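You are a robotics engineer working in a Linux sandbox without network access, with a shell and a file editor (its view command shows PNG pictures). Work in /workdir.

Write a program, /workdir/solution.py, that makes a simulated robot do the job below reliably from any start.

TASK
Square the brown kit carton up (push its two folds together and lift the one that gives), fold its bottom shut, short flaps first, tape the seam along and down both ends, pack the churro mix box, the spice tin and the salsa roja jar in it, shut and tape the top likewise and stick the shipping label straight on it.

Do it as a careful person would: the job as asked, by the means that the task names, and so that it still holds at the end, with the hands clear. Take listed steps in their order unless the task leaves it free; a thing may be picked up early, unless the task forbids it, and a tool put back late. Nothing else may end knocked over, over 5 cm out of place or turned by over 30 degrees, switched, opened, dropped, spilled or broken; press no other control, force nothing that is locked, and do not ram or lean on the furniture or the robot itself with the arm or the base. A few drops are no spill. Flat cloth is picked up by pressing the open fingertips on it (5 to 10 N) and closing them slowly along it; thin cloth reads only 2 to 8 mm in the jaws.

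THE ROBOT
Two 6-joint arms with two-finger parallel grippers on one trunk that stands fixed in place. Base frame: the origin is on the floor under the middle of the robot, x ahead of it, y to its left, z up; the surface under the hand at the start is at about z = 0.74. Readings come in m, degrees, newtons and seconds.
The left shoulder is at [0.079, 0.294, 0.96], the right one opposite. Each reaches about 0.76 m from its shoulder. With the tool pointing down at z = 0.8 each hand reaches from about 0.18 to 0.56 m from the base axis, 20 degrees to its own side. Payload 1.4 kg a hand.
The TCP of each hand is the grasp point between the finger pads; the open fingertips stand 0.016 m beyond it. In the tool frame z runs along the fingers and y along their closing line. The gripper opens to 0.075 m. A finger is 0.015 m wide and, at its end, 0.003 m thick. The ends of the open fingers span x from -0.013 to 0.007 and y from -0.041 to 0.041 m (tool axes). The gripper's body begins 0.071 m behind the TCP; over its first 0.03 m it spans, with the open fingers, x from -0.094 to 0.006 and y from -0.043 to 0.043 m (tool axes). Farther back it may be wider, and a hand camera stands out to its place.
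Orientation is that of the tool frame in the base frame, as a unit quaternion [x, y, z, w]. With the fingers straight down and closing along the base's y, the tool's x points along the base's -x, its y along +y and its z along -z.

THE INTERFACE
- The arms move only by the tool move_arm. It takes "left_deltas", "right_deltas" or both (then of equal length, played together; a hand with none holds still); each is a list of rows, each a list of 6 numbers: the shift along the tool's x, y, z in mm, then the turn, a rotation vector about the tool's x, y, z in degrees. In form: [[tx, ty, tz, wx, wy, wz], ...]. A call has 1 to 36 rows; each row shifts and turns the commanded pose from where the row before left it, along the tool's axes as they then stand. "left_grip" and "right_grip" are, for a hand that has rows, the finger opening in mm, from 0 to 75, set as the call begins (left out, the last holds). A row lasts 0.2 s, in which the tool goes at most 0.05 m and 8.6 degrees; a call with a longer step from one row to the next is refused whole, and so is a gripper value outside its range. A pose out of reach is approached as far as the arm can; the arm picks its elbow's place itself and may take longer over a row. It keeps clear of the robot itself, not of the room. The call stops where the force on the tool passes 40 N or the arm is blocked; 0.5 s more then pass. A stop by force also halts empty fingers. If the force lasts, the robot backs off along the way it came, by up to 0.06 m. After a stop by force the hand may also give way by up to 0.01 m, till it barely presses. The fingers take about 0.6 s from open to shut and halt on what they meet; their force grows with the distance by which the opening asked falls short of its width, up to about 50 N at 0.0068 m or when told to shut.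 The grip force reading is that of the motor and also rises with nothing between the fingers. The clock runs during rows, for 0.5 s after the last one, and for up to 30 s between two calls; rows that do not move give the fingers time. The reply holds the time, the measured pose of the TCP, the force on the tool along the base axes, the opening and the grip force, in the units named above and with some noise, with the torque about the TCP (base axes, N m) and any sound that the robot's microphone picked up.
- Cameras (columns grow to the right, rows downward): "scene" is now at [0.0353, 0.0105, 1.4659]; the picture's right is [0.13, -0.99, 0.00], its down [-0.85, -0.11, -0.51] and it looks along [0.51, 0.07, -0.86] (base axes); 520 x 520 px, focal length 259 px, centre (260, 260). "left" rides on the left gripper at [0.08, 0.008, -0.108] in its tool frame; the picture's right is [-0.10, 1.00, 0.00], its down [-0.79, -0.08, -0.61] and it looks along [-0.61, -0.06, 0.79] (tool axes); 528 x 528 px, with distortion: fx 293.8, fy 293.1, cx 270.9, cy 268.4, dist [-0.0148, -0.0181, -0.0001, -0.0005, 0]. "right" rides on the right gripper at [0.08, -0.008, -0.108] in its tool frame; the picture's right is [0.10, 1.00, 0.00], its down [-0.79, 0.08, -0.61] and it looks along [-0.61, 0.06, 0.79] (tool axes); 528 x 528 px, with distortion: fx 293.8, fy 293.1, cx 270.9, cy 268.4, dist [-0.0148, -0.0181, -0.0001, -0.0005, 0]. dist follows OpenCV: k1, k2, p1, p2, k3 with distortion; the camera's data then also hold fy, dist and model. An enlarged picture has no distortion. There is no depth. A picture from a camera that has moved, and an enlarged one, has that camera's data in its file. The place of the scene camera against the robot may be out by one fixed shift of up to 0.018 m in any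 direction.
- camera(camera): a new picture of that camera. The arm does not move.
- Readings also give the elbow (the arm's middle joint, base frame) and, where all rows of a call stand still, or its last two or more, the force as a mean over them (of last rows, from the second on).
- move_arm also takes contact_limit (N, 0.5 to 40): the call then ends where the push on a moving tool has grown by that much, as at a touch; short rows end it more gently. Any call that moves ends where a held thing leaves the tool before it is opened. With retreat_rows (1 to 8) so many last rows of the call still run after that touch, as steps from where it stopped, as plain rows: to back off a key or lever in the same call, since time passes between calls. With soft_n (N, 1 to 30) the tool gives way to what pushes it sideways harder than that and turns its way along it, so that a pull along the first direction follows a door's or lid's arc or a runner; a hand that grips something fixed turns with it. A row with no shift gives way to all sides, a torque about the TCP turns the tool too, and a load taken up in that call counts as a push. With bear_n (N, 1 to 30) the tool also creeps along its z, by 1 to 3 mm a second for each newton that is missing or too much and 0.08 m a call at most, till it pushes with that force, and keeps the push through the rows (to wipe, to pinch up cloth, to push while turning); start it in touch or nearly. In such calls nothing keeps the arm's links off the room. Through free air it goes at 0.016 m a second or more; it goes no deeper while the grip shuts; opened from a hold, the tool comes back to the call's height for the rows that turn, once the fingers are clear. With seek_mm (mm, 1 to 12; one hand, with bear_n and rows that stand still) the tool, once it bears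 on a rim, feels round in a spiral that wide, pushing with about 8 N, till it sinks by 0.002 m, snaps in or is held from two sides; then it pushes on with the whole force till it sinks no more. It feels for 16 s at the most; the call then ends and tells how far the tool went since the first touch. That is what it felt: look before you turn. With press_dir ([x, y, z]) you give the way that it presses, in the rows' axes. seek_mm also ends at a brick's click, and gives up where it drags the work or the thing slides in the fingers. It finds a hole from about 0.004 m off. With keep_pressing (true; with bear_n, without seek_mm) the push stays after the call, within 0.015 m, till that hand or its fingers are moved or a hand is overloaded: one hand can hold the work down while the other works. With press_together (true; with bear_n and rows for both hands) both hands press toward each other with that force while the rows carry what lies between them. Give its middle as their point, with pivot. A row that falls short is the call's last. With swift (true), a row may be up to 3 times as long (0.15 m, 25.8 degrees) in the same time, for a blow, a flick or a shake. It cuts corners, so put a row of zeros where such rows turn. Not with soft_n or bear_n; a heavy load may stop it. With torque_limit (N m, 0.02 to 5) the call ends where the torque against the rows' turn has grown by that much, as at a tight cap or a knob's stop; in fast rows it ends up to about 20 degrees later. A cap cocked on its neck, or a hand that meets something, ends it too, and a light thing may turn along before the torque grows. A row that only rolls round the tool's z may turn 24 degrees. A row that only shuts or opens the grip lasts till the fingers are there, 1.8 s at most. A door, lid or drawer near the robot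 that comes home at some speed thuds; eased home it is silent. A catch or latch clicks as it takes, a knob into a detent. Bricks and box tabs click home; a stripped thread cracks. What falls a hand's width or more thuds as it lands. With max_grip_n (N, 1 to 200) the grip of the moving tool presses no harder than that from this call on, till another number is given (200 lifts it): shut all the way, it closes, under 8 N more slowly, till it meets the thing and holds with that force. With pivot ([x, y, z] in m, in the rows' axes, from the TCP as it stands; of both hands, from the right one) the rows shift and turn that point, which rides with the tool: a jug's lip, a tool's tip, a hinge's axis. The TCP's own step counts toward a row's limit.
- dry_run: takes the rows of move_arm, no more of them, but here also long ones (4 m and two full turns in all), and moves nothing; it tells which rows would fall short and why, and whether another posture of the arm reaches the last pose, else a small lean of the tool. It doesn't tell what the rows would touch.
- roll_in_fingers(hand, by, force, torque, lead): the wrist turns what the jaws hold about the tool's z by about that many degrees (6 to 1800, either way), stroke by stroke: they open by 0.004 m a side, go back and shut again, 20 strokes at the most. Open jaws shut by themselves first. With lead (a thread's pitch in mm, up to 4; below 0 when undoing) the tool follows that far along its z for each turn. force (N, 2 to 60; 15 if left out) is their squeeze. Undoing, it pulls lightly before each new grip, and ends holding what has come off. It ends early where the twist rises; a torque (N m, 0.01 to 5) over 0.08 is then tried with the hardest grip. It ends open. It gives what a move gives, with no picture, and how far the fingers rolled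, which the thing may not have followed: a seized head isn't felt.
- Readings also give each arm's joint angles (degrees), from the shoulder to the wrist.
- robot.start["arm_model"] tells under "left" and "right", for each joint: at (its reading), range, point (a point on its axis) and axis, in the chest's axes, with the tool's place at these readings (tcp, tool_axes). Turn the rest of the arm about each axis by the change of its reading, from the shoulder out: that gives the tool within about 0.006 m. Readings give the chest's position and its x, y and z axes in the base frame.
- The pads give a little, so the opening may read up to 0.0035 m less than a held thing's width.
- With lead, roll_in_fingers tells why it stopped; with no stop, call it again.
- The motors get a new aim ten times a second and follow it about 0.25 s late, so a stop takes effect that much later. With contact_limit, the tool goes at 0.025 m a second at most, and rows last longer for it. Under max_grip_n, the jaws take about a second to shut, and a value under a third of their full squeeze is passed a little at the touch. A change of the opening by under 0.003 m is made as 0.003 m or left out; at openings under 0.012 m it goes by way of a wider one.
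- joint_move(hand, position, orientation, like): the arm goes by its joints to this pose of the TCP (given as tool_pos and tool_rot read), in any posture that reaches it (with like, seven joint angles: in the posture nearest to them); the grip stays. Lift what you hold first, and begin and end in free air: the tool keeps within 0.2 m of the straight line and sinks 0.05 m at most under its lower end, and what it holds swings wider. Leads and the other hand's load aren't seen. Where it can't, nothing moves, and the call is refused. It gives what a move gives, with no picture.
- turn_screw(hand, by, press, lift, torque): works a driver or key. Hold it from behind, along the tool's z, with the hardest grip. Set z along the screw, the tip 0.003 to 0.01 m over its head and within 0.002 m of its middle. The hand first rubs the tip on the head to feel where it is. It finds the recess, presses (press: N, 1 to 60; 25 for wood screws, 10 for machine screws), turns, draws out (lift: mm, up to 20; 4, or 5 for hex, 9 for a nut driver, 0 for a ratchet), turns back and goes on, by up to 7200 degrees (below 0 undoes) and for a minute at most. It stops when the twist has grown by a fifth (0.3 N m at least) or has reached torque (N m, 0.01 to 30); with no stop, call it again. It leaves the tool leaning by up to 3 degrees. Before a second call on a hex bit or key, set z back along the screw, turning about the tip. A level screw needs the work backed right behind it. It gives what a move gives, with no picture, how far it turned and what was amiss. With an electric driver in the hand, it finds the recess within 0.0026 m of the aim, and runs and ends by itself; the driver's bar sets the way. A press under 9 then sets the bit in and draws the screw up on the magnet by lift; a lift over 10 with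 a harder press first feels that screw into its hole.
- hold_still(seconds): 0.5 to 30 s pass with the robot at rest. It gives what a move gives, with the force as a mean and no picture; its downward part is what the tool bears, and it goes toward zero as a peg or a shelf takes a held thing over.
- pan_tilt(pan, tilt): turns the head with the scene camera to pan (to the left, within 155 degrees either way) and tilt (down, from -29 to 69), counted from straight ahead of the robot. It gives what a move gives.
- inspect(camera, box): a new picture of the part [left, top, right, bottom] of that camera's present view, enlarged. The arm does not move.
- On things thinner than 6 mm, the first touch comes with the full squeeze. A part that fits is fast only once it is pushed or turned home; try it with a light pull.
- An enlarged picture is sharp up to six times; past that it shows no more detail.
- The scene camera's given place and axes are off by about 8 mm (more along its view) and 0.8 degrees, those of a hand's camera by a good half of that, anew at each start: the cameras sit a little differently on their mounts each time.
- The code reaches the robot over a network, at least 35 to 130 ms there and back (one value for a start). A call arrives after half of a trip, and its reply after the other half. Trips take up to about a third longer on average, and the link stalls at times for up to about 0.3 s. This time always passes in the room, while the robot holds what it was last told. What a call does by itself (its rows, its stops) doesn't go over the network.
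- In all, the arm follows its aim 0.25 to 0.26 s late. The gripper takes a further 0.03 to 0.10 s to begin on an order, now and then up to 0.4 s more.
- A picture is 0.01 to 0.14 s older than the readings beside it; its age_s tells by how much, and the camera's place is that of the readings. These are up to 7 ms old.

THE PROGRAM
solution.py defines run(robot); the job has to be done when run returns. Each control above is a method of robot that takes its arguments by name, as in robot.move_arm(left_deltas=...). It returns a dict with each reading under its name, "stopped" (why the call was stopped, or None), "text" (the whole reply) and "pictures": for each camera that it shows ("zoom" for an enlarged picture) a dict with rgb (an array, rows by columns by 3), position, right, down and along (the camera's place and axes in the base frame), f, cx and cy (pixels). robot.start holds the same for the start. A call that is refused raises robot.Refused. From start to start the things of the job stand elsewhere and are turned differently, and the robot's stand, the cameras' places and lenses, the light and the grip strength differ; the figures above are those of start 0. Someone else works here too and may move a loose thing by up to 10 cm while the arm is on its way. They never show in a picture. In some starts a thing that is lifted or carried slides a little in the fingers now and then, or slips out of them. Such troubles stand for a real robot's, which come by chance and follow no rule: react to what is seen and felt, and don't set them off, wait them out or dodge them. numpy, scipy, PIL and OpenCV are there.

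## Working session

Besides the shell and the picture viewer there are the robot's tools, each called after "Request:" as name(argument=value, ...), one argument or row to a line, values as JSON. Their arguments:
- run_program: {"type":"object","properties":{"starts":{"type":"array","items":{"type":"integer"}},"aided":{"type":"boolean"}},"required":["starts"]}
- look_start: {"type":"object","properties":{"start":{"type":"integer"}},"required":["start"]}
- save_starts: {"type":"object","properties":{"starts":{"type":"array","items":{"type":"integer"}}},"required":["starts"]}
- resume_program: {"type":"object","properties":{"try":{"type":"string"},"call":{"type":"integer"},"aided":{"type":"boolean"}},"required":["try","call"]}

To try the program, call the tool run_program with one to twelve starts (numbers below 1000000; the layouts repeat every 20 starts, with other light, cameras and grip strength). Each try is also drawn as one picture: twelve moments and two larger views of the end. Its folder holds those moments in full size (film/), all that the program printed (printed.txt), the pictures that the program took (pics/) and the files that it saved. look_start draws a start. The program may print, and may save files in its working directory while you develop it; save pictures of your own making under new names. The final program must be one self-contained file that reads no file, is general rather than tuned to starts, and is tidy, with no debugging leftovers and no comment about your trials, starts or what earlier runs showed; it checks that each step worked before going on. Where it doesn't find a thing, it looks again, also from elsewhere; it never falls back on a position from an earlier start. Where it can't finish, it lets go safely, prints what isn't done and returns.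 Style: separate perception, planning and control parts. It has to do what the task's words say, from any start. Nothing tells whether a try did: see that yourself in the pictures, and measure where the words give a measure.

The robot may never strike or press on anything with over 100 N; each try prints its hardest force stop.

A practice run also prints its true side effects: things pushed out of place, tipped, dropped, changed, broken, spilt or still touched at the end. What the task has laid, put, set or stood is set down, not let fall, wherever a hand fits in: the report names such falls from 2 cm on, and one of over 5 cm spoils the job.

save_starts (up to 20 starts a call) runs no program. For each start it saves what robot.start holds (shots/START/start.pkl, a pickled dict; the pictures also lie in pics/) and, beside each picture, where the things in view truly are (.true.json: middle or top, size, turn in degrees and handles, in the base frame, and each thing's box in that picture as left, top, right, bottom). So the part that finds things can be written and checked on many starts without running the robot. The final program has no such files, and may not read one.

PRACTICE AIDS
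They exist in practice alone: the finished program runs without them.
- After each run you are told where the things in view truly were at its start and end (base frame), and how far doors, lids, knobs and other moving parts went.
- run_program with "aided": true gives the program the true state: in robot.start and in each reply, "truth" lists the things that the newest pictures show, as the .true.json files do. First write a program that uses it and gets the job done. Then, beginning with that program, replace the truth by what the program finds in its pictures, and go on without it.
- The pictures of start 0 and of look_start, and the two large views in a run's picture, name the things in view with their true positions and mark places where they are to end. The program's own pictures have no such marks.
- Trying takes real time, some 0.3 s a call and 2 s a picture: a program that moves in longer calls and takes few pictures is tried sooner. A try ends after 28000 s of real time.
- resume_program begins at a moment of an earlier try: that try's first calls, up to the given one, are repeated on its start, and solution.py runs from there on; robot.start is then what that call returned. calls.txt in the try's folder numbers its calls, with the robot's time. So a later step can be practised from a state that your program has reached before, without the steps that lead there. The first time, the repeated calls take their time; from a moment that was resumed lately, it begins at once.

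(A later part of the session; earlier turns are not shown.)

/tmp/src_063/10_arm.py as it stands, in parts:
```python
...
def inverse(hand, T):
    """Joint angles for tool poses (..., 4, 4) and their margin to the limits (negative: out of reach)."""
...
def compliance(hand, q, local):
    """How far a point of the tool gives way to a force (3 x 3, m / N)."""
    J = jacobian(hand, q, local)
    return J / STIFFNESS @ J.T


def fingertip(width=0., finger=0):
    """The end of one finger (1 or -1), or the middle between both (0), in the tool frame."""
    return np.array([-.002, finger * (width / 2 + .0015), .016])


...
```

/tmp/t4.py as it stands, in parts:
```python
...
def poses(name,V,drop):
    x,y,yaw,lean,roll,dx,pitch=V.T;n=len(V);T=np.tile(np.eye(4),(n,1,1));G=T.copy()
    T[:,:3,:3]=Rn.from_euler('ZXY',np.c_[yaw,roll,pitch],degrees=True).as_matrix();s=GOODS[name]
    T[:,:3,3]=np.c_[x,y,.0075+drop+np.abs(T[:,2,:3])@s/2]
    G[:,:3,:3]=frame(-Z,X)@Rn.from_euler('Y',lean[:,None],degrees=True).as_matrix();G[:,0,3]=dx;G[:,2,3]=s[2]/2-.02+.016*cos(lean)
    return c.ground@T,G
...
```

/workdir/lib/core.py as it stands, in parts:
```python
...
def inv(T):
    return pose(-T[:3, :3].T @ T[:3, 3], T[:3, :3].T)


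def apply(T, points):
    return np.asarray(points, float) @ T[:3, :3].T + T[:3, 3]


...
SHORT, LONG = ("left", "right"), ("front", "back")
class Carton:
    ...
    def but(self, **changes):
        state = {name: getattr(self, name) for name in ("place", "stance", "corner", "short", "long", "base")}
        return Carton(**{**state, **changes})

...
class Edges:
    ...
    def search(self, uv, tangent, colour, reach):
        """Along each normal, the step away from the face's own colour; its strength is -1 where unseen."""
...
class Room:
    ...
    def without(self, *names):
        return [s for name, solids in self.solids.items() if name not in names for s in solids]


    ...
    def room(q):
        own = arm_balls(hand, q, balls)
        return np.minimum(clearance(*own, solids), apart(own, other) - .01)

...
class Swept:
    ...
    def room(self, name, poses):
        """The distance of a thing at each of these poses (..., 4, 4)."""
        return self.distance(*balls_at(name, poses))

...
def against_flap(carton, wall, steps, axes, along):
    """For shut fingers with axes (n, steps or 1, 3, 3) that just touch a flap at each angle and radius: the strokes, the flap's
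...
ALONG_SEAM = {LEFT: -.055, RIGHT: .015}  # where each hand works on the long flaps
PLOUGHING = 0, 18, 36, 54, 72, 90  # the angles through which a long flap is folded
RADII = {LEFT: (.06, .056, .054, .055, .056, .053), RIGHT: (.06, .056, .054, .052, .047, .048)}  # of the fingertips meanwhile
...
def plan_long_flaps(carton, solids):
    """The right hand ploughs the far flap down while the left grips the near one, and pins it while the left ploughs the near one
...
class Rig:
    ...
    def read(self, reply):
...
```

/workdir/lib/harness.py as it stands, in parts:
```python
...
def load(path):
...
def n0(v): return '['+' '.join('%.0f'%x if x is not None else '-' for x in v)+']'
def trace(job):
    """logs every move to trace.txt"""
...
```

```bash
cd /workdir; sed -n 150,230p lib/harness.py; cat src/20_things.py | sed -n 1,150p
```

```text
    if job.carton.stance==LYING: return np.array([*t[0][:2],job.carton.place[2]+wrap(t[1]-job.carton.place[2],180)])
    return true_carton(job).place
def spy_on(job):
    """logs failures, sightings and picks"""
    def wrap_(cls,name,after):
        f=getattr(cls,name)
        def g(s,*a,**k):
            out=f(s,*a,**k);after(s,out,*a);return out
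        setattr(cls,name,g)
    def sighted(b,out,*a):
        c,fit=out;t=true_place(b);who=[f.name for f in traceback.extract_stack()[:-2] if f.name not in('g','attempt','see_carton','main','body','run','<module>','h')][-2:]
        say(' see','/'.join(who),'%.2f'%fit,c.stance[:9],n0(c.place*[1e3,1e3,1]),'c%.0f'%c.corner,n0([*c.short,*c.long]),'err',t is not None and n0((c.place-t)*[1e3,1e3,1]),'c%.0f'%(corner() or 0),n0(flaps('top' if c.stance==ON_BOTTOM else 'bottom')))
    def confirmed(b,out,name,*a):
        t=SPY.truth.get(TN[name]);p=place_of(b.poses[name]) if name in b.poses else np.zeros(3)
        say(' confirm',name[:5],out,n0(p*[1e3,1e3,1]),t and n0([*((p[:2]-(t['handles'][0] if name==GUN else t['centre'])[:2])*1e3),wrap(p[2]-t['yaw'],180)*(name!=JAR)]))
    wrap_(Job,'label_on_carton',lambda b,o:say(' label at',o is not None and n0(o*[1e3,1e3,1]),tr('shipping label','centre','yaw','tilt')));wrap_(Bench,'sight_carton',sighted);wrap_(Bench,'confirm',confirmed);wrap_(Bench,'find',lambda b,o,n,*a:confirmed(b,'found',n))
    init=Failure.__init__
    def failed(e,*a):
        init(e,*a);who=[f.name for f in traceback.extract_stack()[:-1] if f.name not in('g','attempt','main','body','run','<module>','send','logged')][-4:]
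        if who[-1]!='find_route': say('FAIL','/'.join(who),str(a[0])[:110])
    Failure.__init__=failed
def whole(robot,resume=None,first=0,last=99):
    Bench.belief=lambda b:b.carton and b.carton.faces()
    b=load(resume) if resume else Job(robot)
    trace(b);watch(b);spy_on(b)
    if DRY: robot.r.job=b
    try:
        for k,step in list(enumerate(b.steps()))[first:last]:
            b.attempt(*step[1:]);say('DONE',k,step[0]);save(b,str(k))
            if k in(3,8,9) and not DRY: snap(b,b.carton.lid[:3,3],.16)
    except Failure: traceback.print_exc(limit=-3,file=sys.stdout)
    if last==99:
        b.let_go()
        if GUN in b.homes: b.return_gun()
        b.let_go()
        if b.carton.stance==ON_BOTTOM and not DRY: ends(b)
    return b


# ======================================================================================
# The things of the job
# ======================================================================================

TABLE = .74

# Carton frame: origin in the middle, x along the seam, y toward the top flaps, z toward the back wall.
LENGTH, BREADTH, BOARD, FLAP = .22, .15, .0037, .075
LONG_HINGE, SHORT_HINGE = .0507, .047
END = LENGTH / 2 + BOARD
FLANK = BREADTH / 2 + BOARD
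LID = LONG_HINGE + BOARD
WALLS = "front", "right", "back", "left"


def carton_panels(corner=90., folds=None):
    """Outer faces (n, 4, 3) of the four walls, then the flaps; folds maps (end, wall) to a flap's angle."""
    slant = BREADTH / 2 * np.array([cos(corner), 0, sin(corner)])
    posts = [-LENGTH / 2 * X - slant, LENGTH / 2 * X - slant, LENGTH / 2 * X + slant, -LENGTH / 2 * X + slant]
    walls, flaps = [], []
    for k, wall in enumerate(WALLS):
        along = unit(posts[(k + 1) % 4] - posts[k])
        out = np.cross(Y, along)
        a, b = posts[k], posts[(k + 1) % 4]
        hinge = (SHORT_HINGE if k % 2 else LONG_HINGE) * Y
        walls.append(np.array([a - hinge, b - hinge, b + hinge, a + hinge]) + BOARD * out)
        a, b = a + .0035 * along, b - .0035 * along
        for end in (-1, 1):
            angle = (folds or {}).get((end, wall), 0)
            reach = FLAP * (end * Y * cos(angle) - out * sin(angle))
            face = BOARD * (out * cos(angle) + end * Y * sin(angle))
            flaps.append(np.array([a, b, b + reach, a + reach]) + end * hinge + face)
    return np.array(walls + flaps)


FLAT = 2.  # the corner angle of the carton as it is delivered
LYING, ON_FLAPS, ON_BOTTOM = "lying", "on its open flaps", "on its shut bottom"
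SHORT, LONG = ("left", "right"), ("front", "back")


class Carton:
    """The carton on the table. Lying, its place is that of its front wall; standing, end 1 is whichever is up.

    short and long are the angles of the flaps at end 1, base is that of all flaps at the other end.
    """

    def __init__(self, place, stance=LYING, corner=90., short=0., long=0., base=0.):
        self.place, self.stance, self.corner = np.array(place, float), stance, corner
        self.short, self.long = np.broadcast_to(short, 2), np.broadcast_to(long, 2)
        self.base = 90. if stance == ON_BOTTOM else base
        self.loose = self.base < 45 and self.long.min() < 45
        self.ground = planar(*place, TABLE)  # x along the seam, to the robot's right
        if stance == LYING:
            self.T = self.ground @ pose(BOARD * Z + BREADTH / 2 * np.array([cos(corner), 0, sin(corner)]))
        else:
            self.T = self.ground @ pose((LID if stance == ON_BOTTOM else LONG_HINGE + FLAP) * Z, rot(X, 90))
        self.lid = planar(*place, self.T[2, 3] + LONG_HINGE)

    def but(self, **changes):
        state = {name: getattr(self, name) for name in ("place", "stance", "corner", "short", "long", "base")}
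        return Carton(**{**state, **changes})

    def faces(self):
        folds = {(1, wall): angle for wall, angle in zip(SHORT + LONG, (*self.short, *self.long))}
        folds.update({(-1, wall): self.base for wall in WALLS})
        return apply(self.T, carton_panels(self.corner, folds))

    def off(self, place):
        """How far it is from a place; a degree counts as two millimetres."""
        return np.linalg.norm((self.place - place) * [1, 1, .002])


def block(size, middle=(0, 0, 0)):
    """The faces of a box."""
    faces = [(0, 1, 3, 2), (4, 5, 7, 6), (0, 1, 5, 4), (2, 3, 7, 6), (0, 2, 6, 4), (1, 3, 7, 5)]
    return (CORNERS * size / 2 + middle)[np.array(faces)]


def drum(radius, height, middle=(0, 0, 0), sides=16):
    """An upright cylinder made of rectangles."""
    rim = np.array([radius * heading(360 * k / sides) for k in range(sides)]) + middle
    a, b, up = rim, np.roll(rim, -1, 0), height / 2 * Z
    lid = np.stack([a, b, np.roll(a, sides // 2, 0), np.roll(b, sides // 2, 0)], 1)[:sides // 2] + up
    return np.concatenate([np.stack([a - up, b - up, b + up, a + up], 1), lid])


BOX, TIN, JAR, GUN, LABEL, LEAFLET = "churro mix box", "spice tin", "salsa roja jar", "tape gun", "label", "leaflet"
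GOODS = {BOX: np.array([.105, .052, .038]), TIN: np.array([.08, .05, .032]), JAR: np.array([.054, .054, .041])}

# Gun frame: origin in the middle of the handle, x toward the roller, y toward the roll's side.
ROLLER, ROLLER_RADIUS = np.array([.235, -.035, 0]), .012
HANDLE, ROLL = np.array([.12, .022, .034]), np.array([.132, .026, 0])
HUB, HUB_RADIUS = ROLL + .025 * Z, .036  # the red disc in the roll

# Label frame: y along the long side; the end at -y overhangs the feeder.
LABEL_SIZE = np.array([.076, .114, 0])
FEEDER_SIZE, FEEDER_MIDDLE = np.array([.12, .118, .075]), np.array([0, .026, -.0375])

LEAFLET_SIZE, LEAFLET_LEAN = (.42, .3), 15

# What each thing looks like (faces in its own frame), and the height of that frame when it rests.
SHAPES = {
    BOX: (block(GOODS[BOX] - .0015), TABLE + .019),
    TIN: (block(GOODS[TIN] - [.002, .002, .005]), TABLE + .016),
    JAR: (drum(.0265, .037, .001 * Z), TABLE + .0205),
    GUN: (np.concatenate([block(np.array([.128, .021, .03]), .007 * X), drum(HUB_RADIUS, 0, HUB)[16:]]), TABLE + .029),
    LABEL: (block(LABEL_SIZE)[4:5], TABLE + .075),
}


def resting(name, x, y, yaw):
    return planar(x, y, yaw, SHAPES[name][1])


def place_of(T):
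    return np.array([T[0, 3], T[1, 3], azimuth(T[:3, 0])])


def gripped_width(name, closing=Y):
    return (HANDLE if name == GUN else GOODS[name])[np.abs(closing).argmax()] - .001


def symmetries(name):
    return np.array([planar(0, 0, yaw, 0) for yaw in range(0, 360, {JAR: 30, GUN: 360}.get(name, 180))])


# A lie is a thing's pose counted from its resting pose at the same place.
HULLS = {GUN: np.concatenate([block(HANDLE), drum(.055, .058, ROLL), block([.024, .024, .05], ROLLER)]).reshape(-1, 3),
         **{name: CORNERS * size / 2 for name, size in GOODS.items()}}
FLAT_LIE = np.eye(4)


def tipped(name, roll, pitch=0.):
    """The lie of a thing on the table that is rolled about its x, and pitched."""
    R = rot(Y, -pitch) @ rot(X, roll)
    return pose((TABLE - SHAPES[name][1] - (HULLS[name] @ R[2]).min()) * Z, R)


def fallen_lies(name):
    return [tipped(name, *angles) for angles in ([(180, 0), (-90, 21), (90, 7)] if name == GUN else [(90, 0)])]


def lie_of(name, T):
    return inv(resting(name, *place_of(T))) @ T


def quarters_rolled(T):
    return round(np.degrees(np.arctan2(T[2, 1], T[2, 2])) / 90)
```

```bash
cd /workdir; cat > /tmp/p1.py <<'E'
import sys;sys.path.insert(0,'/workdir/lib')
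from harness import *
import glob
for s,ck in ((31,2),(38,2),(24,2),(24,7)):
    job,_,_=pickle.load(open(f'runs/063_start{s}/ck_{ck}.pkl','rb'))
    c=job.carton.but(place=job.places.taping,short=90,corner=90)
    (grip,poses,pushes,sp),score=plan_long_flaps(c,job.room.without('carton'))
    R=c.lid[:3,:3];print(s,ck,score)
    for h in (RIGHT,LEFT):
      for k in range(6):
        T=inv(c.lid)@poses[h][k];q=inverse(h,poses[h][k])[0]
        C=R.T@compliance(h,q,fingertip())@R*1e3
        off=against_flap(c,LONG[h==LEFT],list(zip(PLOUGHING,RADII[h])),poses[h][None,:6,:3,:3],ALONG_SEAM[h])[2][0]
        print(h[0],k,'tip',n0(apply(T,fingertip())*1e3),'z',T[:3,2].round(2),'x',T[:3,0].round(2),'push',(pushes[h][k]@R).round(2),'off %.0f'%(off[k]*1e3),'C',C[1:,1:].round(1).ravel())
E
python /tmp/p1.py; sed -n 60,140p src/10_arm.py
```

```text
31 2 0.6705740477349141
r 0 tip [15 104 60] z [-0.45  0.52 -0.73] x [-0.36 -0.85 -0.39] push [ 0.   -0.71 -0.7 ] off 25 C [5.6 2.7 2.7 6.4]
r 1 tip [15 78 60] z [-0.45  0.52 -0.73] x [-0.36 -0.85 -0.39] push [ 0.   -0.72 -0.7 ] off 18 C [5.6 2.8 2.8 6.1]
r 2 tip [15 55 52] z [-0.45  0.52 -0.73] x [-0.36 -0.85 -0.39] push [ 0.   -0.72 -0.7 ] off 11 C [5.7 2.9 2.9 5.9]
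r 3 tip [15 39 39] z [-0.45  0.4  -0.8 ] x [-0.36 -0.9  -0.25] push [ 0.   -0.59 -0.81] off 7 C [6.2 2.4 2.4 4.9]
r 4 tip [15 33 22] z [-0.45  0.25 -0.86] x [-0.36 -0.93 -0.08] push [ 0.   -0.31 -0.95] off 4 C [6.5 1.5 1.5 4.2]
r 5 tip [15 27 6] z [-0.45  0.09 -0.89] x [-0.36 -0.93  0.09] push [ 0. -0. -1.] off 2 C [6.4 0.6 0.6 3.8]
l 0 tip [-55 -103 60] z [ 0.58  0.24 -0.78] x [ 0.17 -0.97 -0.17] push [-0.    0.64 -0.77] off 24 C [6.7 1.6 1.6 6.5]
l 1 tip [-55 -77 60] z [ 0.58  0.24 -0.78] x [ 0.17 -0.97 -0.17] push [-0.    0.68 -0.74] off 17 C [6.8 1.6 1.6 6.5]
l 2 tip [-55 -54 52] z [ 0.58  0.24 -0.78] x [ 0.17 -0.97 -0.17] push [-0.    0.63 -0.78] off 10 C [6.9 1.7 1.7 6.6]
l 3 tip [-55 -35 39] z [ 0.58  0.24 -0.78] x [ 0.17 -0.97 -0.17] push [-0.    0.59 -0.81] off 4 C [7.  1.8 1.8 6.7]
l 4 tip [-55 -24 23] z [ 0.58  0.24 -0.78] x [ 0.17 -0.97 -0.17] push [-0.    0.31 -0.95] off 3 C [7.1 1.9 1.9 6.7]
l 5 tip [-55 -22 7] z [ 0.58  0.24 -0.78] x [ 0.17 -0.97 -0.17] push [-0.  0. -1.] off 3 C [7.1 2.  2.  6.7]
38 2 0.6705740477349141
r 0 tip [15 104 60] z [-0.45  0.52 -0.73] x [-0.36 -0.85 -0.39] push [ 0.   -0.71 -0.7 ] off 25 C [5.6 2.7 2.7 6.4]
r 1 tip [15 78 60] z [-0.45  0.52 -0.73] x [-0.36 -0.85 -0.39] push [ 0.   -0.72 -0.7 ] off 18 C [5.6 2.8 2.8 6.1]
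r 2 tip [15 55 52] z [-0.45  0.52 -0.73] x [-0.36 -0.85 -0.39] push [ 0.   -0.72 -0.7 ] off 11 C [5.7 2.9 2.9 5.9]
r 3 tip [15 39 39] z [-0.45  0.4  -0.8 ] x [-0.36 -0.9  -0.25] push [ 0.   -0.59 -0.81] off 7 C [6.2 2.4 2.4 4.9]
r 4 tip [15 33 22] z [-0.45  0.25 -0.86] x [-0.36 -0.93 -0.08] push [ 0.   -0.31 -0.95] off 4 C [6.5 1.5 1.5 4.2]
r 5 tip [15 27 6] z [-0.45  0.09 -0.89] x [-0.36 -0.93  0.09] push [ 0. -0. -1.] off 2 C [6.4 0.6 0.6 3.8]
l 0 tip [-55 -103 60] z [ 0.58  0.24 -0.78] x [ 0.17 -0.97 -0.17] push [-0.    0.64 -0.77] off 24 C [6.7 1.6 1.6 6.5]
l 1 tip [-55 -77 60] z [ 0.58  0.24 -0.78] x [ 0.17 -0.97 -0.17] push [-0.    0.68 -0.74] off 17 C [6.8 1.6 1.6 6.5]
l 2 tip [-55 -54 52] z [ 0.58  0.24 -0.78] x [ 0.17 -0.97 -0.17] push [-0.    0.63 -0.78] off 10 C [6.9 1.7 1.7 6.6]
l 3 tip [-55 -35 39] z [ 0.58  0.24 -0.78] x [ 0.17 -0.97 -0.17] push [-0.    0.59 -0.81] off 4 C [7.  1.8 1.8 6.7]
l 4 tip [-55 -24 23] z [ 0.58  0.24 -0.78] x [ 0.17 -0.97 -0.17] push [-0.    0.31 -0.95] off 3 C [7.1 1.9 1.9 6.7]
l 5 tip [-55 -22 7] z [ 0.58  0.24 -0.78] x [ 0.17 -0.97 -0.17] push [-0.  0. -1.] off 3 C [7.1 2.  2.  6.7]
24 2 0.6705740477349141
r 0 tip [15 104 60] z [-0.45  0.52 -0.73] x [-0.36 -0.85 -0.39] push [ 0.   -0.71 -0.7 ] off 25 C [5.6 2.7 2.7 6.4]
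r 1 tip [15 78 60] z [-0.45  0.52 -0.73] x [-0.36 -0.85 -0.39] push [ 0.   -0.72 -0.7 ] off 18 C [5.6 2.8 2.8 6.1]
r 2 tip [15 55 52] z [-0.45  0.52 -0.73] x [-0.36 -0.85 -0.39] push [ 0.   -0.72 -0.7 ] off 11 C [5.7 2.9 2.9 5.9]
r 3 tip [15 39 39] z [-0.45  0.4  -0.8 ] x [-0.36 -0.9  -0.25] push [ 0.   -0.59 -0.81] off 7 C [6.2 2.4 2.4 4.9]
r 4 tip [15 33 22] z [-0.45  0.25 -0.86] x [-0.36 -0.93 -0.08] push [ 0.   -0.31 -0.95] off 4 C [6.5 1.5 1.5 4.2]
r 5 tip [15 27 6] z [-0.45  0.09 -0.89] x [-0.36 -0.93  0.09] push [ 0. -0. -1.] off 2 C [6.4 0.6 0.6 3.8]
l 0 tip [-55 -103 60] z [ 0.58  0.24 -0.78] x [ 0.17 -0.97 -0.17] push [-0.    0.64 -0.77] off 24 C [6.7 1.6 1.6 6.5]
l 1 tip [-55 -77 60] z [ 0.58  0.24 -0.78] x [ 0.17 -0.97 -0.17] push [-0.    0.68 -0.74] off 17 C [6.8 1.6 1.6 6.5]
l 2 tip [-55 -54 52] z [ 0.58  0.24 -0.78] x [ 0.17 -0.97 -0.17] push [-0.    0.63 -0.78] off 10 C [6.9 1.7 1.7 6.6]
l 3 tip [-55 -35 39] z [ 0.58  0.24 -0.78] x [ 0.17 -0.97 -0.17] push [-0.    0.59 -0.81] off 4 C [7.  1.8 1.8 6.7]
l 4 tip [-55 -24 23] z [ 0.58  0.24 -0.78] x [ 0.17 -0.97 -0.17] push [-0.    0.31 -0.95] off 3 C [7.1 1.9 1.9 6.7]
l 5 tip [-55 -22 7] z [ 0.58  0.24 -0.78] x [ 0.17 -0.97 -0.17] push [-0.  0. -1.] off 3 C [7.1 2.  2.  6.7]
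24 7 0.6643572303625771
r 0 tip [15 104 60] z [-0.45  0.52 -0.73] x [-0.36 -0.85 -0.39] push [ 0.   -0.71 -0.7 ] off 25 C [6.  3.4 3.4 6.3]
r 1 tip [15 78 60] z [-0.45  0.52 -0.73] x [-0.36 -0.85 -0.39] push [ 0.   -0.72 -0.7 ] off 18 C [6.1 3.4 3.4 6. ]
r 2 tip [15 55 52] z [-0.45  0.52 -0.73] x [-0.36 -0.85 -0.39] push [ 0.   -0.72 -0.7 ] off 11 C [6.2 3.5 3.5 5.7]
r 3 tip [15 39 39] z [-0.45  0.4  -0.8 ] x [-0.36 -0.9  -0.25] push [ 0.   -0.59 -0.81] off 7 C [6.7 2.9 2.9 4.8]
r 4 tip [15 33 22] z [-0.45  0.25 -0.86] x [-0.36 -0.93 -0.08] push [ 0.   -0.31 -0.95] off 4 C [7.  2.1 2.1 4.1]
r 5 tip [15 27 6] z [-0.45  0.09 -0.89] x [-0.36 -0.93  0.09] push [ 0. -0. -1.] off 2 C [7.  1.1 1.1 3.7]
l 0 tip [-55 -103 60] z [ 0.59  0.   -0.81] x [-0.4  -0.87 -0.29] push [-0.    0.7  -0.71] off 25 C [7.1 1.  1.  5. ]
l 1 tip [-55 -77 60] z [ 0.59  0.   -0.81] x [-0.4  -0.87 -0.29] push [-0.    0.69 -0.72] off 17 C [7.2 1.  1.  5.1]
l 2 tip [-55 -54 51] z [ 0.59  0.   -0.81] x [-0.4  -0.87 -0.29] push [-0.    0.64 -0.77] off 9 C [7.3 1.  1.  5.2]
l 3 tip [-55 -35 38] z [ 0.59  0.   -0.81] x [-0.4  -0.87 -0.29] push [-0.    0.59 -0.81] off 4 C [7.4 1.1 1.1 5.3]
l 4 tip [-55 -24 23] z [ 0.59  0.   -0.81] x [-0.4  -0.87 -0.29] push [-0.    0.31 -0.95] off 2 C [7.4 1.2 1.2 5.4]
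l 5 tip [-55 -22 7] z [ 0.59  0.   -0.81] x [-0.4  -0.87 -0.29] push [-0.  0. -1.] off 4 C [7.5 1.3 1.3 5.4]
    under = -np.sin(pitch)[..., None] * out - np.cos(pitch)[..., None] * Z
    q = np.degrees(np.stack([
        -s * np.arctan2(out[..., 1], out[..., 0]), q2, q3, pitch - q2 - q3 + np.pi / 2,
        np.pi / 2 + s * np.arcsin(np.clip((z * across).sum(-1), -1, 1)),
        -s * np.arctan2((x * np.cross(z, under)).sum(-1), (x * under).sum(-1))], -1))
    margin = np.minimum(q - LIMITS[:, 0], LIMITS[:, 1] - q).min(-1)
    return q, np.minimum(margin, np.degrees(bend) - 12 - 1000 * np.maximum(d - a - b, 0))


def reaching(hand, T):
    """The joint angles for a pose that is in reach or nearly so."""
    q = np.clip(inverse(hand, T)[0], *LIMITS.T)
    if (np.array(gap(forward(hand, q), T)) > [.025, 12]).any():
        raise Failure(f"a pose is out of the {hand} arm's reach")
    return q


def raised(hand, T, height):
    """The pose lifted by the height, or by as much of it as the arm can."""
    poses = np.array([shifted(T, up * Z) for up in np.linspace(height, 0, 5)])
    return poses[np.minimum(inverse(hand, poses)[1], 0).argmax()]


def jacobian(hand, q, local):
    """How a point of the tool moves with the joints (..., 3, 6), per radian."""
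    T, places, axes = chain(hand, q)
    return np.swapaxes(np.cross(axes, apply_all(T, local)[..., None, :] - places), -1, -2)


def give(hand, q, local, force):
    """The angles by which the soft joints yield when a point of the tool exerts a force."""
    return np.degrees((jacobian(hand, q, local) * np.asarray(force)[..., None]).sum(-2) / STIFFNESS)


def straining(hand, q, local, force):
    """The give for as much of a force as the arm can exert without counting as blocked, and that share of the force."""
    yielding = give(hand, q, local, force)
    A, B = forward(hand, q), forward(hand, q + yielding)
    distance = np.linalg.norm(A[..., :3, 3] - B[..., :3, 3], axis=-1)
    angle = np.degrees(np.arccos(np.clip(((A * B)[..., :3, :3].sum((-1, -2)) - 1) / 2, -1, 1)))
    excess = np.max([distance / .135, angle / 24, (distance - .0027 * np.linalg.norm(force, axis=-1)) / .07], 0)
    share = 1 / np.maximum(excess, 1)
    return share[..., None] * yielding, share


def compliance(hand, q, local):
    """How far a point of the tool gives way to a force (3 x 3, m / N)."""
    J = jacobian(hand, q, local)
    return J / STIFFNESS @ J.T


def fingertip(width=0., finger=0):
    """The end of one finger (1 or -1), or the middle between both (0), in the tool frame."""
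    return np.array([-.002, finger * (width / 2 + .0015), .016])


def finger_edges(width):
    """Points along the edges of both fingers, in the tool frame."""
    return np.array([(x, f * (width / 2 + y), .016 - back) for back in np.arange(0, .066, .002) for f in (-1, 1)
                     for x in (.005, -.008 - 1.3 * back) for y in (0, .003 + .3 * back)])


def hand_balls(width):
    """The hand as balls (x, y, z, radius) in the tool frame."""
    slices = [(.013, .003, (.002, -.005)), (.002, .005, (0, -.01, -.021)),
              (-.012, .007, (-.002, -.014, -.026, -.037)), (-.028, .0105, (-.005, -.022, -.039, -.055)),
              (-.048, .015, (-.01, -.033, -.056, -.079))]
    balls = [(x, f * (width / 2 + r - .001), z, r) for z, r, xs in slices for x in xs for f in (-1, 1)]
    balls += [(x, y, -.085, .021) for x in (-.075, -.044, -.013) for y in (-.024, .024)]
    balls += [(x, 0, -.064, .016) for x in (-.078, -.044, -.01)] + [(-.044, 0, z, .035) for z in (-.12, -.145, -.17)]
    return np.array(balls + [(.08, 0, -.115, .019)] + [(x, 0, -.12, .011) for x in (.01, .031, .052)])


def arm_balls(hand, q, tool_balls):
    """Middles (..., n, 3) and radii (n) of the balls of an arm and of what rides on its tool."""
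    T, places, axes = chain(hand, q)
    riding = np.einsum("...ij,nj->...ni", T[..., :3, :3], tool_balls[:, :3]) + T[..., None, :3, 3]
    links = [(1, t) for t in (0, .25, .5, .75)] + [(2, t) for t in (0, .2, .4, .6, .8)] + [(3, 0), (3, .5)]
    fixed = np.stack([places[..., k, :] * (1 - t) + places[..., k + 1, :] * t for k, t in links], -2)
    motor = np.stack([places[..., 4, :] + SIDE[hand] * out * axes[..., 4, :] for out in (.04, .072)], -2)
    return np.concatenate([riding, fixed, motor], -2), np.r_[tool_balls[:, 3], [.05] * 9, .042, .04, .038, .038]
```

```bash
cd /workdir; for s in 24 6 39 13 10 38 5 20 32 35; do echo "== $s"; grep -E "measure_for_taping" runs/063_start$s/log.txt | head -3 | cut -c1-140;  W=200 ./tt 063 $s 1 300 | grep -E "^[0-9]+ slf/drive" | grep -E "F\[[-0-9 ]* 1[4-9]\] w0" | head -1 | cut -c1-140; done
```

```text
== 24
[133 240s]  see seal/measure_for_taping 0.53 on its op [445 -143 -92] c93 [90 90 90 90] err [-3 -3 0] c87 [90 90 90 91]
[136 244s]  see seal/measure_for_taping 0.29 on its op [449 -147 -91] c94 [90 90 90 90] err [1 -7 1] c87 [90 90 90 91]
[363 624s]  see seal/measure_for_taping 0.53 on its sh [436 -138 -90] c88 [90 90 90 90] err [-5 -1 0] c87 [90 91 90 93]
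119 slf/drive L lag[-1 -5 -5] F[-6 -7 -4] w3 R lag[6 -1 -7] F[0 1 18] w0 | [369 -138 866] -92 90 c87 [1 90 90 91]  
== 6
[173 299s]  see seal/measure_for_taping 0.29 on its op [453 -141 -89] c92 [90 90 90 90] err [-2 -2 1] c87 [90 90 90 90]
[175 302s]  see seal/measure_for_taping 0.38 on its op [453 -141 -89] c92 [90 90 90 90] err [-2 -2 1] c87 [90 90 90 90]
[178 306s]  see seal/measure_for_taping 0.36 on its op [456 -139 -88] c93 [90 90 90 90] err [1 0 2] c87 [90 90 90 90]
159 slf/drive L lag[-0 -7 -1] F[-3 -4 0] w3 R lag[6 6 -7] F[-0 -2 16] w0 | [377 -139 866] -90 90 c87 [1 90 90 90]  
== 39
[141 266s]  see seal/measure_for_taping 0.51 on its op [427 -142 -89] c93 [90 90 90 90] err [-4 -1 1] c89 [90 91 90 91]
[144 270s]  see seal/measure_for_taping 0.49 on its op [428 -146 -89] c93 [90 90 90 90] err [-3 -5 1] c89 [90 91 90 91]
[381 660s]  see seal/measure_for_taping 0.22 on its sh [444 -140 -87] c91 [90 90 90 90] err [-2 -1 0] c89 [90 91 90 92]
128 slf/drive L lag[-0 -7 -4] F[-4 -4 -1] w3 R lag[5 9 -8] F[0 -3 16] w0 | [354 -142 866] -90 90 c89 [1 91 90 91]  
== 13
[193 344s]  see seal/measure_for_taping 0.57 on its op [448 -139 -89] c92 [90 90 90 90] err [-1 -8 -0] c87 [90 93 90 91]
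[196 348s]  see seal/measure_for_taping 0.56 on its op [448 -141 -89] c95 [90 90 90 90] err [-2 -10 0] c87 [90 93 90 91]
[400 715s]  see seal/measure_for_taping 0.39 on its sh [447 -136 -87] c88 [90 90 90 90] err [-3 -7 -1] c87 [90 90 90 91]
179 slf/drive L lag[0 -2 -2] F[4 6 2] w3 R lag[3 1 -9] F[-2 0 14] w0 | [371 -132 866] -89 90 c87 [0 93 90 91]  
== 10
[192 343s]  see seal/measure_for_taping 0.44 on its op [409 -151 -93] c93 [90 90 90 90] err [-13 -4 -1] c87 [90 91 90 90]
[195 347s]  see seal/measure_for_taping 0.51 on its op [408 -156 -93] c93 [90 90 90 90] err [-14 -8 -1] c87 [90 91 90 90]
[415 699s]  see seal/measure_for_taping 0.37 on its sh [430 -141 -89] c88 [90 90 90 90] err [-13 -2 -1] c87 [90 90 90 92]
182 slf/drive L lag[-0 -1 -3] F[-2 -1 -1] w0 R lag[3 0 -13] F[-1 -1 14] w0 | [346 -145 866] -92 90 c87 [-0 91 90 90]  
== 38
[303 577s]  see seal/measure_for_taping 0.44 on its op [440 -141 -90] c92 [90 90 90 90] err [4 -9 -1] c87 [90 91 90 90]
[306 581s]  see seal/measure_for_taping 0.49 on its op [431 -140 -90] c94 [90 90 90 90] err [-6 -7 -1] c87 [90 91 90 90]
[596 1071s]  see seal/measure_for_taping 0.21 on its sh [446 -143 -90] c88 [90 90 90 90] err [4 -5 -1] c88 [90 90 90 92]
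289 slf/drive L lag[-1 -8 -3] F[-4 -4 -0] w3 R lag[3 4 -11] F[-2 -3 14] w0 | [360 -135 866] -89 90 c87 [0 91 90 90]  
== 5
[177 329s]  see seal/measure_for_taping 0.41 on its op [443 -138 -85] c90 [90 90 90 90] err [-2 -4 -0] c89 [90 90 90 90]
[180 332s]  see seal/measure_for_taping 0.57 on its op [446 -139 -85] c92 [90 90 90 90] err [1 -5 -0] c89 [90 90 90 90]
[396 698s]  see seal/measure_for_taping 0.38 on its sh [470 -131 -97] c88 [90 90 90 90] err [-7 -1 -1] c89 [90 91 90 92]
163 slf/drive L lag[-4 -5 -1] F[-3 -2 0] w3 R lag[5 7 -5] F[-0 2 18] w0 | [369 -141 866] -85 90 c89 [1 90 90 90]  
== 20
[165 293s]  see seal/measure_for_taping 0.28 on its op [427 -143 -89] c92 [90 90 90 90] err [5 -5 -1] c88 [90 93 90 91]
[167 295s]  see seal/measure_for_taping 0.29 on its op [427 -142 -89] c92 [90 90 90 90] err [4 -4 -1] c88 [90 93 90 91]
[170 299s]  see seal/measure_for_taping 0.25 on its op [427 -143 -87] c94 [90 90 90 90] err [4 -5 1] c88 [90 93 90 91]
151 slf/drive L lag[-1 -6 -1] F[-3 -3 -1] w3 R lag[6 10 -5] F[-1 -3 16] w0 | [345 -141 866] -88 90 c88 [1 93 90 90]  
== 32
[202 399s]  see seal/measure_for_taping 0.43 on its op [443 -140 -89] c91 [90 90 90 90] err [-5 -1 -0] c88 [90 94 90 92]
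[205 403s]  see seal/measure_for_taping 0.43 on its op [441 -142 -89] c93 [90 90 90 90] err [-7 -4 0] c88 [90 94 90 92]
[439 812s]  see seal/measure_for_taping 0.35 on its sh [443 -139 -88] c89 [90 90 90 90] err [-6 0 1] c88 [90 90 90 91]
189 slf/drive L lag[-0 -3 -1] F[-1 -2 -0] w3 R lag[5 1 -5] F[-1 0 17] w0 | [367 -140 866] -89 90 c88 [1 93 90 92]  
== 35
[159 294s]  see seal/measure_for_taping 0.41 on its op [447 -145 -93] c90 [90 90 90 90] err [-3 -1 -2] c88 [90 91 90 92]
[162 298s]  see seal/measure_for_taping 0.46 on its op [439 -144 -90] c94 [90 90 90 90] err [-11 -1 1] c87 [90 91 90 92]
[370 677s]  see seal/measure_for_taping 0.31 on its sh [445 -144 -89] c87 [90 90 90 90] err [-12 1 0] c87 [90 90 90 93]
146 slf/drive L lag[0 -7 -4] F[-2 -5 0] w3 R lag[5 10 -8] F[0 2 17] w0 | [374 -142 866] -91 90 c88 [1 91 90 92]  
```

```bash
cd /workdir; cat > /tmp/p2.py <<'E'
import re,glob,sys
for f in sorted(glob.glob('runs/05[57]_start*/trace.txt')+glob.glob('runs/06[3]_start*/trace.txt')+glob.glob('runs/05[89]_start*/trace.txt')):
    L=open(f).read().splitlines();seqs=[];cur=None
    for l in L:
        if 'shut_long_flaps/grip' in l and ' w3' in l and 'R lag' not in l.split('|')[0] : cur=[];seqs.append(cur)
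        elif cur is not None and 'fold/stroke' in l: 
            m=re.search(r'L\S* lag\[(.*?)\].*R\S* lag\[(.*?)\].*c\d+ \[(.*?)\]',l)
            if m: cur.append((m[2].split()[1:],m[3].split(),l))
        elif cur: cur=None
    for s in seqs:
        if not s: continue
        top='792]' in s[0][2] or '791]' in s[0][2] or '793]' in s[0][2]
        print(f.split('/')[1][:11].ljust(11),'T' if top else 'B',' '.join(f"({a[0]},{a[1]}){fl[0 if top else 2]}" for a,fl,_ in s[:10]))
E
python /tmp/p2.py
```

```text
055_start0  B (0,-1)0 (-9,-13)25 (-6,-13)39 (7,0)37 (12,6)51 (-11,-3)72 (-12,-1)88
055_start12 B (5,-0)1 (-7,-12)28 (-3,-11)39 (9,3)39 (-1,-0)51 (-21,-5)76 (-21,-7)78 (-21,-10)80 (-15,-10)81 (3,-4)90
055_start14 B (-1,-2)1 (-8,-12)25 (-5,-12)39 (5,-0)39 (10,3)55 (1,0)82
055_start14 T (-0,-2)-0 (-11,-12)27 (-4,-11)38 (5,-2)44 (3,1)59 (-5,-4)84
055_start15 B (1,-1)1 (-9,-12)30 (-4,-10)39 (10,1)39 (6,4)61 (-11,-2)88
055_start15 T (2,0)-0 (-9,-11)30 (-1,-9)39 (7,-1)46 (8,4)59 (-4,-4)87
055_start17 B (1,1)1 (-11,-12)30 (-4,-10)40 (9,0)39 (13,4)57 (-8,-1)88
055_start17 T (1,1)1 (-12,-13)32 (-2,-7)38 (7,-0)46 (5,3)62 (-9,-7)90
055_start19 B (2,1)0 (-9,-11)29 (-3,-10)40 (8,1)40 (4,4)63 (-10,-1)89
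055_start19 T (2,2)1 (-9,-10)31 (1,-7)39 (5,0)49 (-7,-4)73 (-16,-8)90
055_start2  B (2,2)0 (-8,-9)29 (-3,-9)41 (0,-2)51 (-13,-4)72 (-16,-8)75 (-15,-10)76 (-6,-7)90
055_start2  T (3,1)1 (-8,-11)32 (-1,-8)41 (3,-2)52 (-2,-1)67 (-16,-10)88
055_start4  B (4,0)-0 (-8,-13)30 (-4,-10)39 (10,0)39 (0,3)64 (-11,-2)87
055_start4  T (2,2)-1 (-10,-10)28 (-1,-9)38 (9,-0)41 (7,2)60 (-3,-4)86
055_start7  B (2,-0)1 (-8,-12)27 (-3,-11)39 (8,3)38 (7,0)44 (5,3)63 (-7,-1)88
057_start10 B (-2,-4)-1 (-12,-14)26 (-8,-13)38 (2,-4)41 (14,8)42 (4,-0)57 (0,-2)80
057_start13 B (1,-4)-1 (-12,-15)27 (-6,-14)39 (5,-2)42 (14,8)43 (10,2)55 (5,1)80
057_start14 B (-0,-3)1 (-8,-13)26 (-6,-13)39 (3,-2)42 (11,7)49 (-5,-5)68 (-25,5)44
057_start17 T (2,1)1 (-14,-15)34 (-4,-12)42 (6,1)45 (6,4)60 (-3,0)83
057_start2  B (3,-0)1 (-9,-12)31 (-2,-10)41 (3,-2)49 (-13,-4)60 (-32,-29)31 (-20,-28)31 (4,12)14
057_start2  T (3,-1)0 (-11,-14)32 (-6,-12)43 (-6,-9)59 (-45,-34)27 (-44,-34)27 (-42,-34)27 (-39,-33)27 (-37,-32)27 (-35,-32)27
057_start2  T (2,-0)27 (-4,-7)43 (7,0)48 (11,9)55 (6,5)59 (-5,1)81
057_start4  B (1,1)1 (-10,-11)29 (-4,-9)38 (6,2)41 (11,5)56 (3,-1)85
057_start4  T (2,-1)0 (-11,-13)30 (-5,-11)40 (6,0)44 (-12,-4)72 (-27,-6)90
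057_start5  B (1,1)2 (-10,-13)32 (-2,-10)40 (7,1)42 (12,8)54 (-18,-9)78 (-32,-29)33 (-20,-24)18 (21,-4)-29 (-34,-34)-5
057_start6  B (1,1)2 (-10,-11)31 (-2,-8)39 (8,2)42 (12,7)56 (-34,-16)38 (-26,-26)21 (-23,-25)20 (-21,-26)19 (19,-4)-29
057_start8  B (1,-1)1 (-10,-14)30 (-4,-11)39 (7,-1)42 (14,7)50 (-8,-4)74 (-8,9)4
057_start9  B (2,-1)0 (-9,-14)29 (-3,-11)39 (6,-1)42 (14,7)51 (-11,-8)78 (-10,9)11
057_start9  T (-2,-2)1 (-16,-18)35 (-4,-13)42 (1,-3)51 (-25,-13)77 (-47,-37)36 (-43,-36)36 (-41,-35)36 (-41,-36)36 (-40,-35)36
057_start9  T (-1,-3)36 (-9,-11)48 (-1,-4)55 (5,4)62 (2,5)76
059_start10 B (-2,-3)-1 (-12,-14)24 (-9,-14)38 (3,-3)36 (14,7)36 (14,6)38 (12,4)41 (30,2)32 (12,-9)31 (8,-0)40
059_start10 B (-1,-6)41 (-19,-21)41 (-10,-12)43 (-4,-4)52 (1,2)59 (5,7)68
059_start10 T (-2,-5)-1 (-13,-16)26 (-10,-16)40 (4,-2)39 (14,6)40 (13,5)42 (36,2)34 (9,-7)40 (-4,-3)50 (6,2)54
059_start13 B (0,-3)-0 (-11,-14)28 (-6,-14)40 (4,0)38 (17,8)38 (16,6)42 (13,4)46 (33,3)32 (16,-5)36 (-7,-2)60
059_start13 B (-0,-6)23 (-15,-18)34 (-4,-9)39 (4,2)44 (7,8)52 (6,6)55 (13,11)63 (5,-1)53 (7,9)58 (4,5)64
059_start13 T (-0,-2)-1 (-14,-17)32 (-8,-15)42 (4,-0)42 (15,5)44 (15,5)46 (14,4)47 (40,1)34 (9,-5)45 (-15,-5)62
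059_start14 B (0,-4)0 (-9,-14)26 (-6,-14)39 (5,-0)38 (16,8)39 (14,5)44 (10,1)53 (7,-5)86
059_start14 T (-0,-2)-1 (-11,-13)28 (-5,-13)40 (3,-1)43 (8,5)51 (24,7)56 (-4,-9)61 (-8,-7)74 (-5,-8)89
059_start16 T (3,1)2 (-12,-15)35 (-0,-10)40 (5,2)48 (2,0)67 (3,-3)87
059_start20 B (0,0)0 (-10,-12)29 (-4,-11)39 (8,0)38 (18,11)39 (14,6)48 (10,1)58 (8,-3)89
059_start27 B (3,-1)1 (-9,-14)30 (-3,-11)39 (9,2)38 (19,10)39 (16,6)49 (9,-3)63 (9,-3)87
059_start27 T (0,-1)1 (-15,-17)34 (-4,-13)42 (5,0)45 (12,6)52 (11,4)55 (7,-2)83
059_start31 B (0,-4)-1 (-12,-15)22 (-10,-13)36 (3,-4)34 (14,5)31 (16,4)31 (16,4)31 (28,2)21 (12,-7)29 (12,1)30
059_start31 B (-1,-3)15 (-10,-13)23 (-1,-4)28 (4,4)32 (14,12)30 (14,10)31 (13,8)33 (12,6)36 (11,4)38 (29,-0)23
059_start31 B (-2,-5)17 (-11,-13)25 (-3,-4)30 (7,4)32 (15,13)32 (14,10)35 (11,8)39 (7,3)47 (27,3)41 (11,-0)34
059_start5  T (2,1)2 (-13,-16)35 (-2,-10)40 (5,1)46 (5,2)64 (5,-2)87
059_start6  B (3,1)1 (-11,-14)33 (-1,-8)40 (9,4)40 (-10,-3)61 (-24,-8)80 (-24,-12)84 (-23,-13)84 (-10,-4)90
059_start8  T (1,1)1 (-14,-15)33 (-5,-12)41 (5,1)45 (9,4)55 (18,9)62 (-16,-12)68 (-20,-12)80 (-19,-11)80 (-18,-11)80
059_start9  B (4,-2)-0 (-9,-13)28 (-3,-11)38 (8,3)39 (17,10)42 (11,1)57 (9,-2)84
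059_start9  T (2,-4)0 (-10,-16)30 (-4,-14)41 (2,-0)45 (14,4)50 (15,3)51 (14,2)52 (35,6)46 (6,-4)52 (4,-1)66
063_start10 B (-2,-5)-1 (-13,-14)25 (-10,-14)38 (2,-2)36 (13,8)36 (13,6)38 (9,3)44 (29,2)33 (12,-6)33 (2,-0)46
063_start10 B (-1,-5)41 (-20,-20)41 (-10,-12)43 (-4,-3)50 (1,3)58 (7,7)67 (-6,-5)59 (1,2)64 (3,5)75
063_start10 T (-2,-4)-1 (-13,-15)29 (-8,-14)41 (5,-2)40 (14,6)42 (11,2)48 (36,3)39 (7,-7)46 (-14,-5)58 (-31,-9)75
063_start13 B (1,-3)-1 (-11,-13)26 (-6,-13)38 (6,-0)37 (17,9)37 (16,6)41 (13,4)46 (31,4)34 (15,-4)37 (-33,-12)29
063_start13 B (0,-4)29 (-13,-17)33 (-4,-8)38 (4,3)44 (7,9)52 (4,5)58 (13,10)63 (4,0)52 (6,9)59 (3,5)64
063_start13 T (-1,-3)0 (-13,-15)29 (-5,-12)39 (5,1)40 (14,8)43 (12,6)46 (8,1)54 (4,-3)82
063_start20 B (2,-0)0 (-10,-13)28 (-4,-12)39 (8,1)38 (19,11)38 (18,8)42 (11,1)57 (10,-2)89
063_start20 T (2,-0)1 (-10,-13)30 (-3,-10)39 (10,3)38 (19,11)41 (15,6)50 (11,1)58 (9,-4)87
063_start24 B (4,2)1 (-7,-11)30 (-2,-8)39 (10,4)39 (-0,-2)52 (-5,-6)75 (-2,-2)86
063_start24 T (2,3)-1 (-9,-9)30 (-3,-10)42 (6,1)45 (0,-1)67 (1,-1)82
063_start31 B (0,-4)-1 (-12,-14)20 (-9,-13)34 (3,-4)34 (13,5)30 (16,3)30 (16,2)30 (27,2)20 (11,-8)28 (11,1)28
063_start31 B (-4,-5)15 (-12,-15)24 (-2,-5)29 (4,3)32 (14,11)29 (16,9)31 (15,7)32 (14,6)33 (13,5)35 (30,-6)21
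063_start31 B (-0,-3)16 (-10,-13)23 (-2,-4)28 (4,4)32 (15,11)30 (15,11)30 (14,7)33 (14,5)34 (13,4)35 (29,-6)21
063_start31 B (0,-3)16 (-12,-13)23 (-1,-5)27 (4,2)32 (14,11)29 (15,8)29 (14,7)30 (13,5)32 (13,4)33 (29,-1)22
063_start31 B (0,-4)16 (-9,-14)23 (-1,-5)27 (5,3)32 (14,10)29 (15,9)30 (15,7)31 (14,5)32 (28,-2)21 (12,-1)27
063_start31 B (-1,-4)16 (-11,-15)23 (-2,-6)29 (3,2)32 (14,10)28 (15,9)28 (14,6)30 (14,5)31 (29,-3)21 (12,-2)28
063_start32 B (2,5)1 (-10,-8)30 (-3,-7)39 (10,3)42 (2,-3)54 (-3,-3)74 (0,-2)90
063_start32 T (3,-1)1 (-14,-17)35 (-3,-8)39 (4,2)47 (3,3)62 (3,-3)87
063_start35 B (4,0)2 (-7,-14)30 (-2,-11)40 (10,2)39 (7,-1)45 (8,3)59 (9,-3)86
063_start35 T (3,-2)1 (-10,-17)33 (-1,-10)40 (5,-0)47 (-3,-5)71 (-0,-5)88
063_start38 B (3,-2)-0 (-11,-16)23 (-9,-13)35 (5,-2)33 (15,6)31 (17,4)30 (18,4)30 (18,3)30 (30,3)21 (15,-8)28
063_start38 B (-1,-5)15 (-11,-14)24 (0,-4)29 (6,4)32 (7,4)32 (14,10)30 (17,8)30 (16,6)32 (16,5)32 (17,4)32
063_start38 B (-0,-4)15 (-10,-13)24 (-1,-2)30 (6,6)31 (7,5)32 (16,11)32 (15,10)32 (14,7)35 (13,5)37 (9,2)45
063_start38 B (-4,-4)21 (-13,-16)28 (-4,-7)34 (5,4)35 (11,11)38 (8,8)44 (7,6)46 (27,5)36 (13,2)33 (5,6)44
063_start38 T (-0,-4)-5 (-12,-14)24 (-8,-13)38 (5,-1)36 (15,7)35 (16,7)36 (14,5)38 (13,4)41 (31,5)34 (10,-6)35
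063_start39 B (0,-1)1 (-10,-14)28 (-5,-12)39 (7,1)38 (18,9)40 (17,6)44 (11,-0)57 (8,-5)87
063_start39 T (-0,0)1 (-10,-12)29 (-3,-10)39 (7,2)44 (3,1)62 (8,4)75
063_start5  B (3,1)2 (-10,-13)32 (-2,-10)39 (10,2)39 (6,-0)46 (6,4)61 (6,-1)88
063_start5  T (3,3)-1 (-11,-11)32 (-4,-12)43 (6,0)45 (5,2)64 (5,-0)84
063_start6  B (1,1)2 (-9,-12)30 (-3,-10)40 (7,3)40 (10,7)52 (6,1)62 (5,-3)88
063_start6  T (4,0)1 (-12,-16)35 (-1,-9)40 (2,1)50 (1,-2)68 (2,-4)86
```

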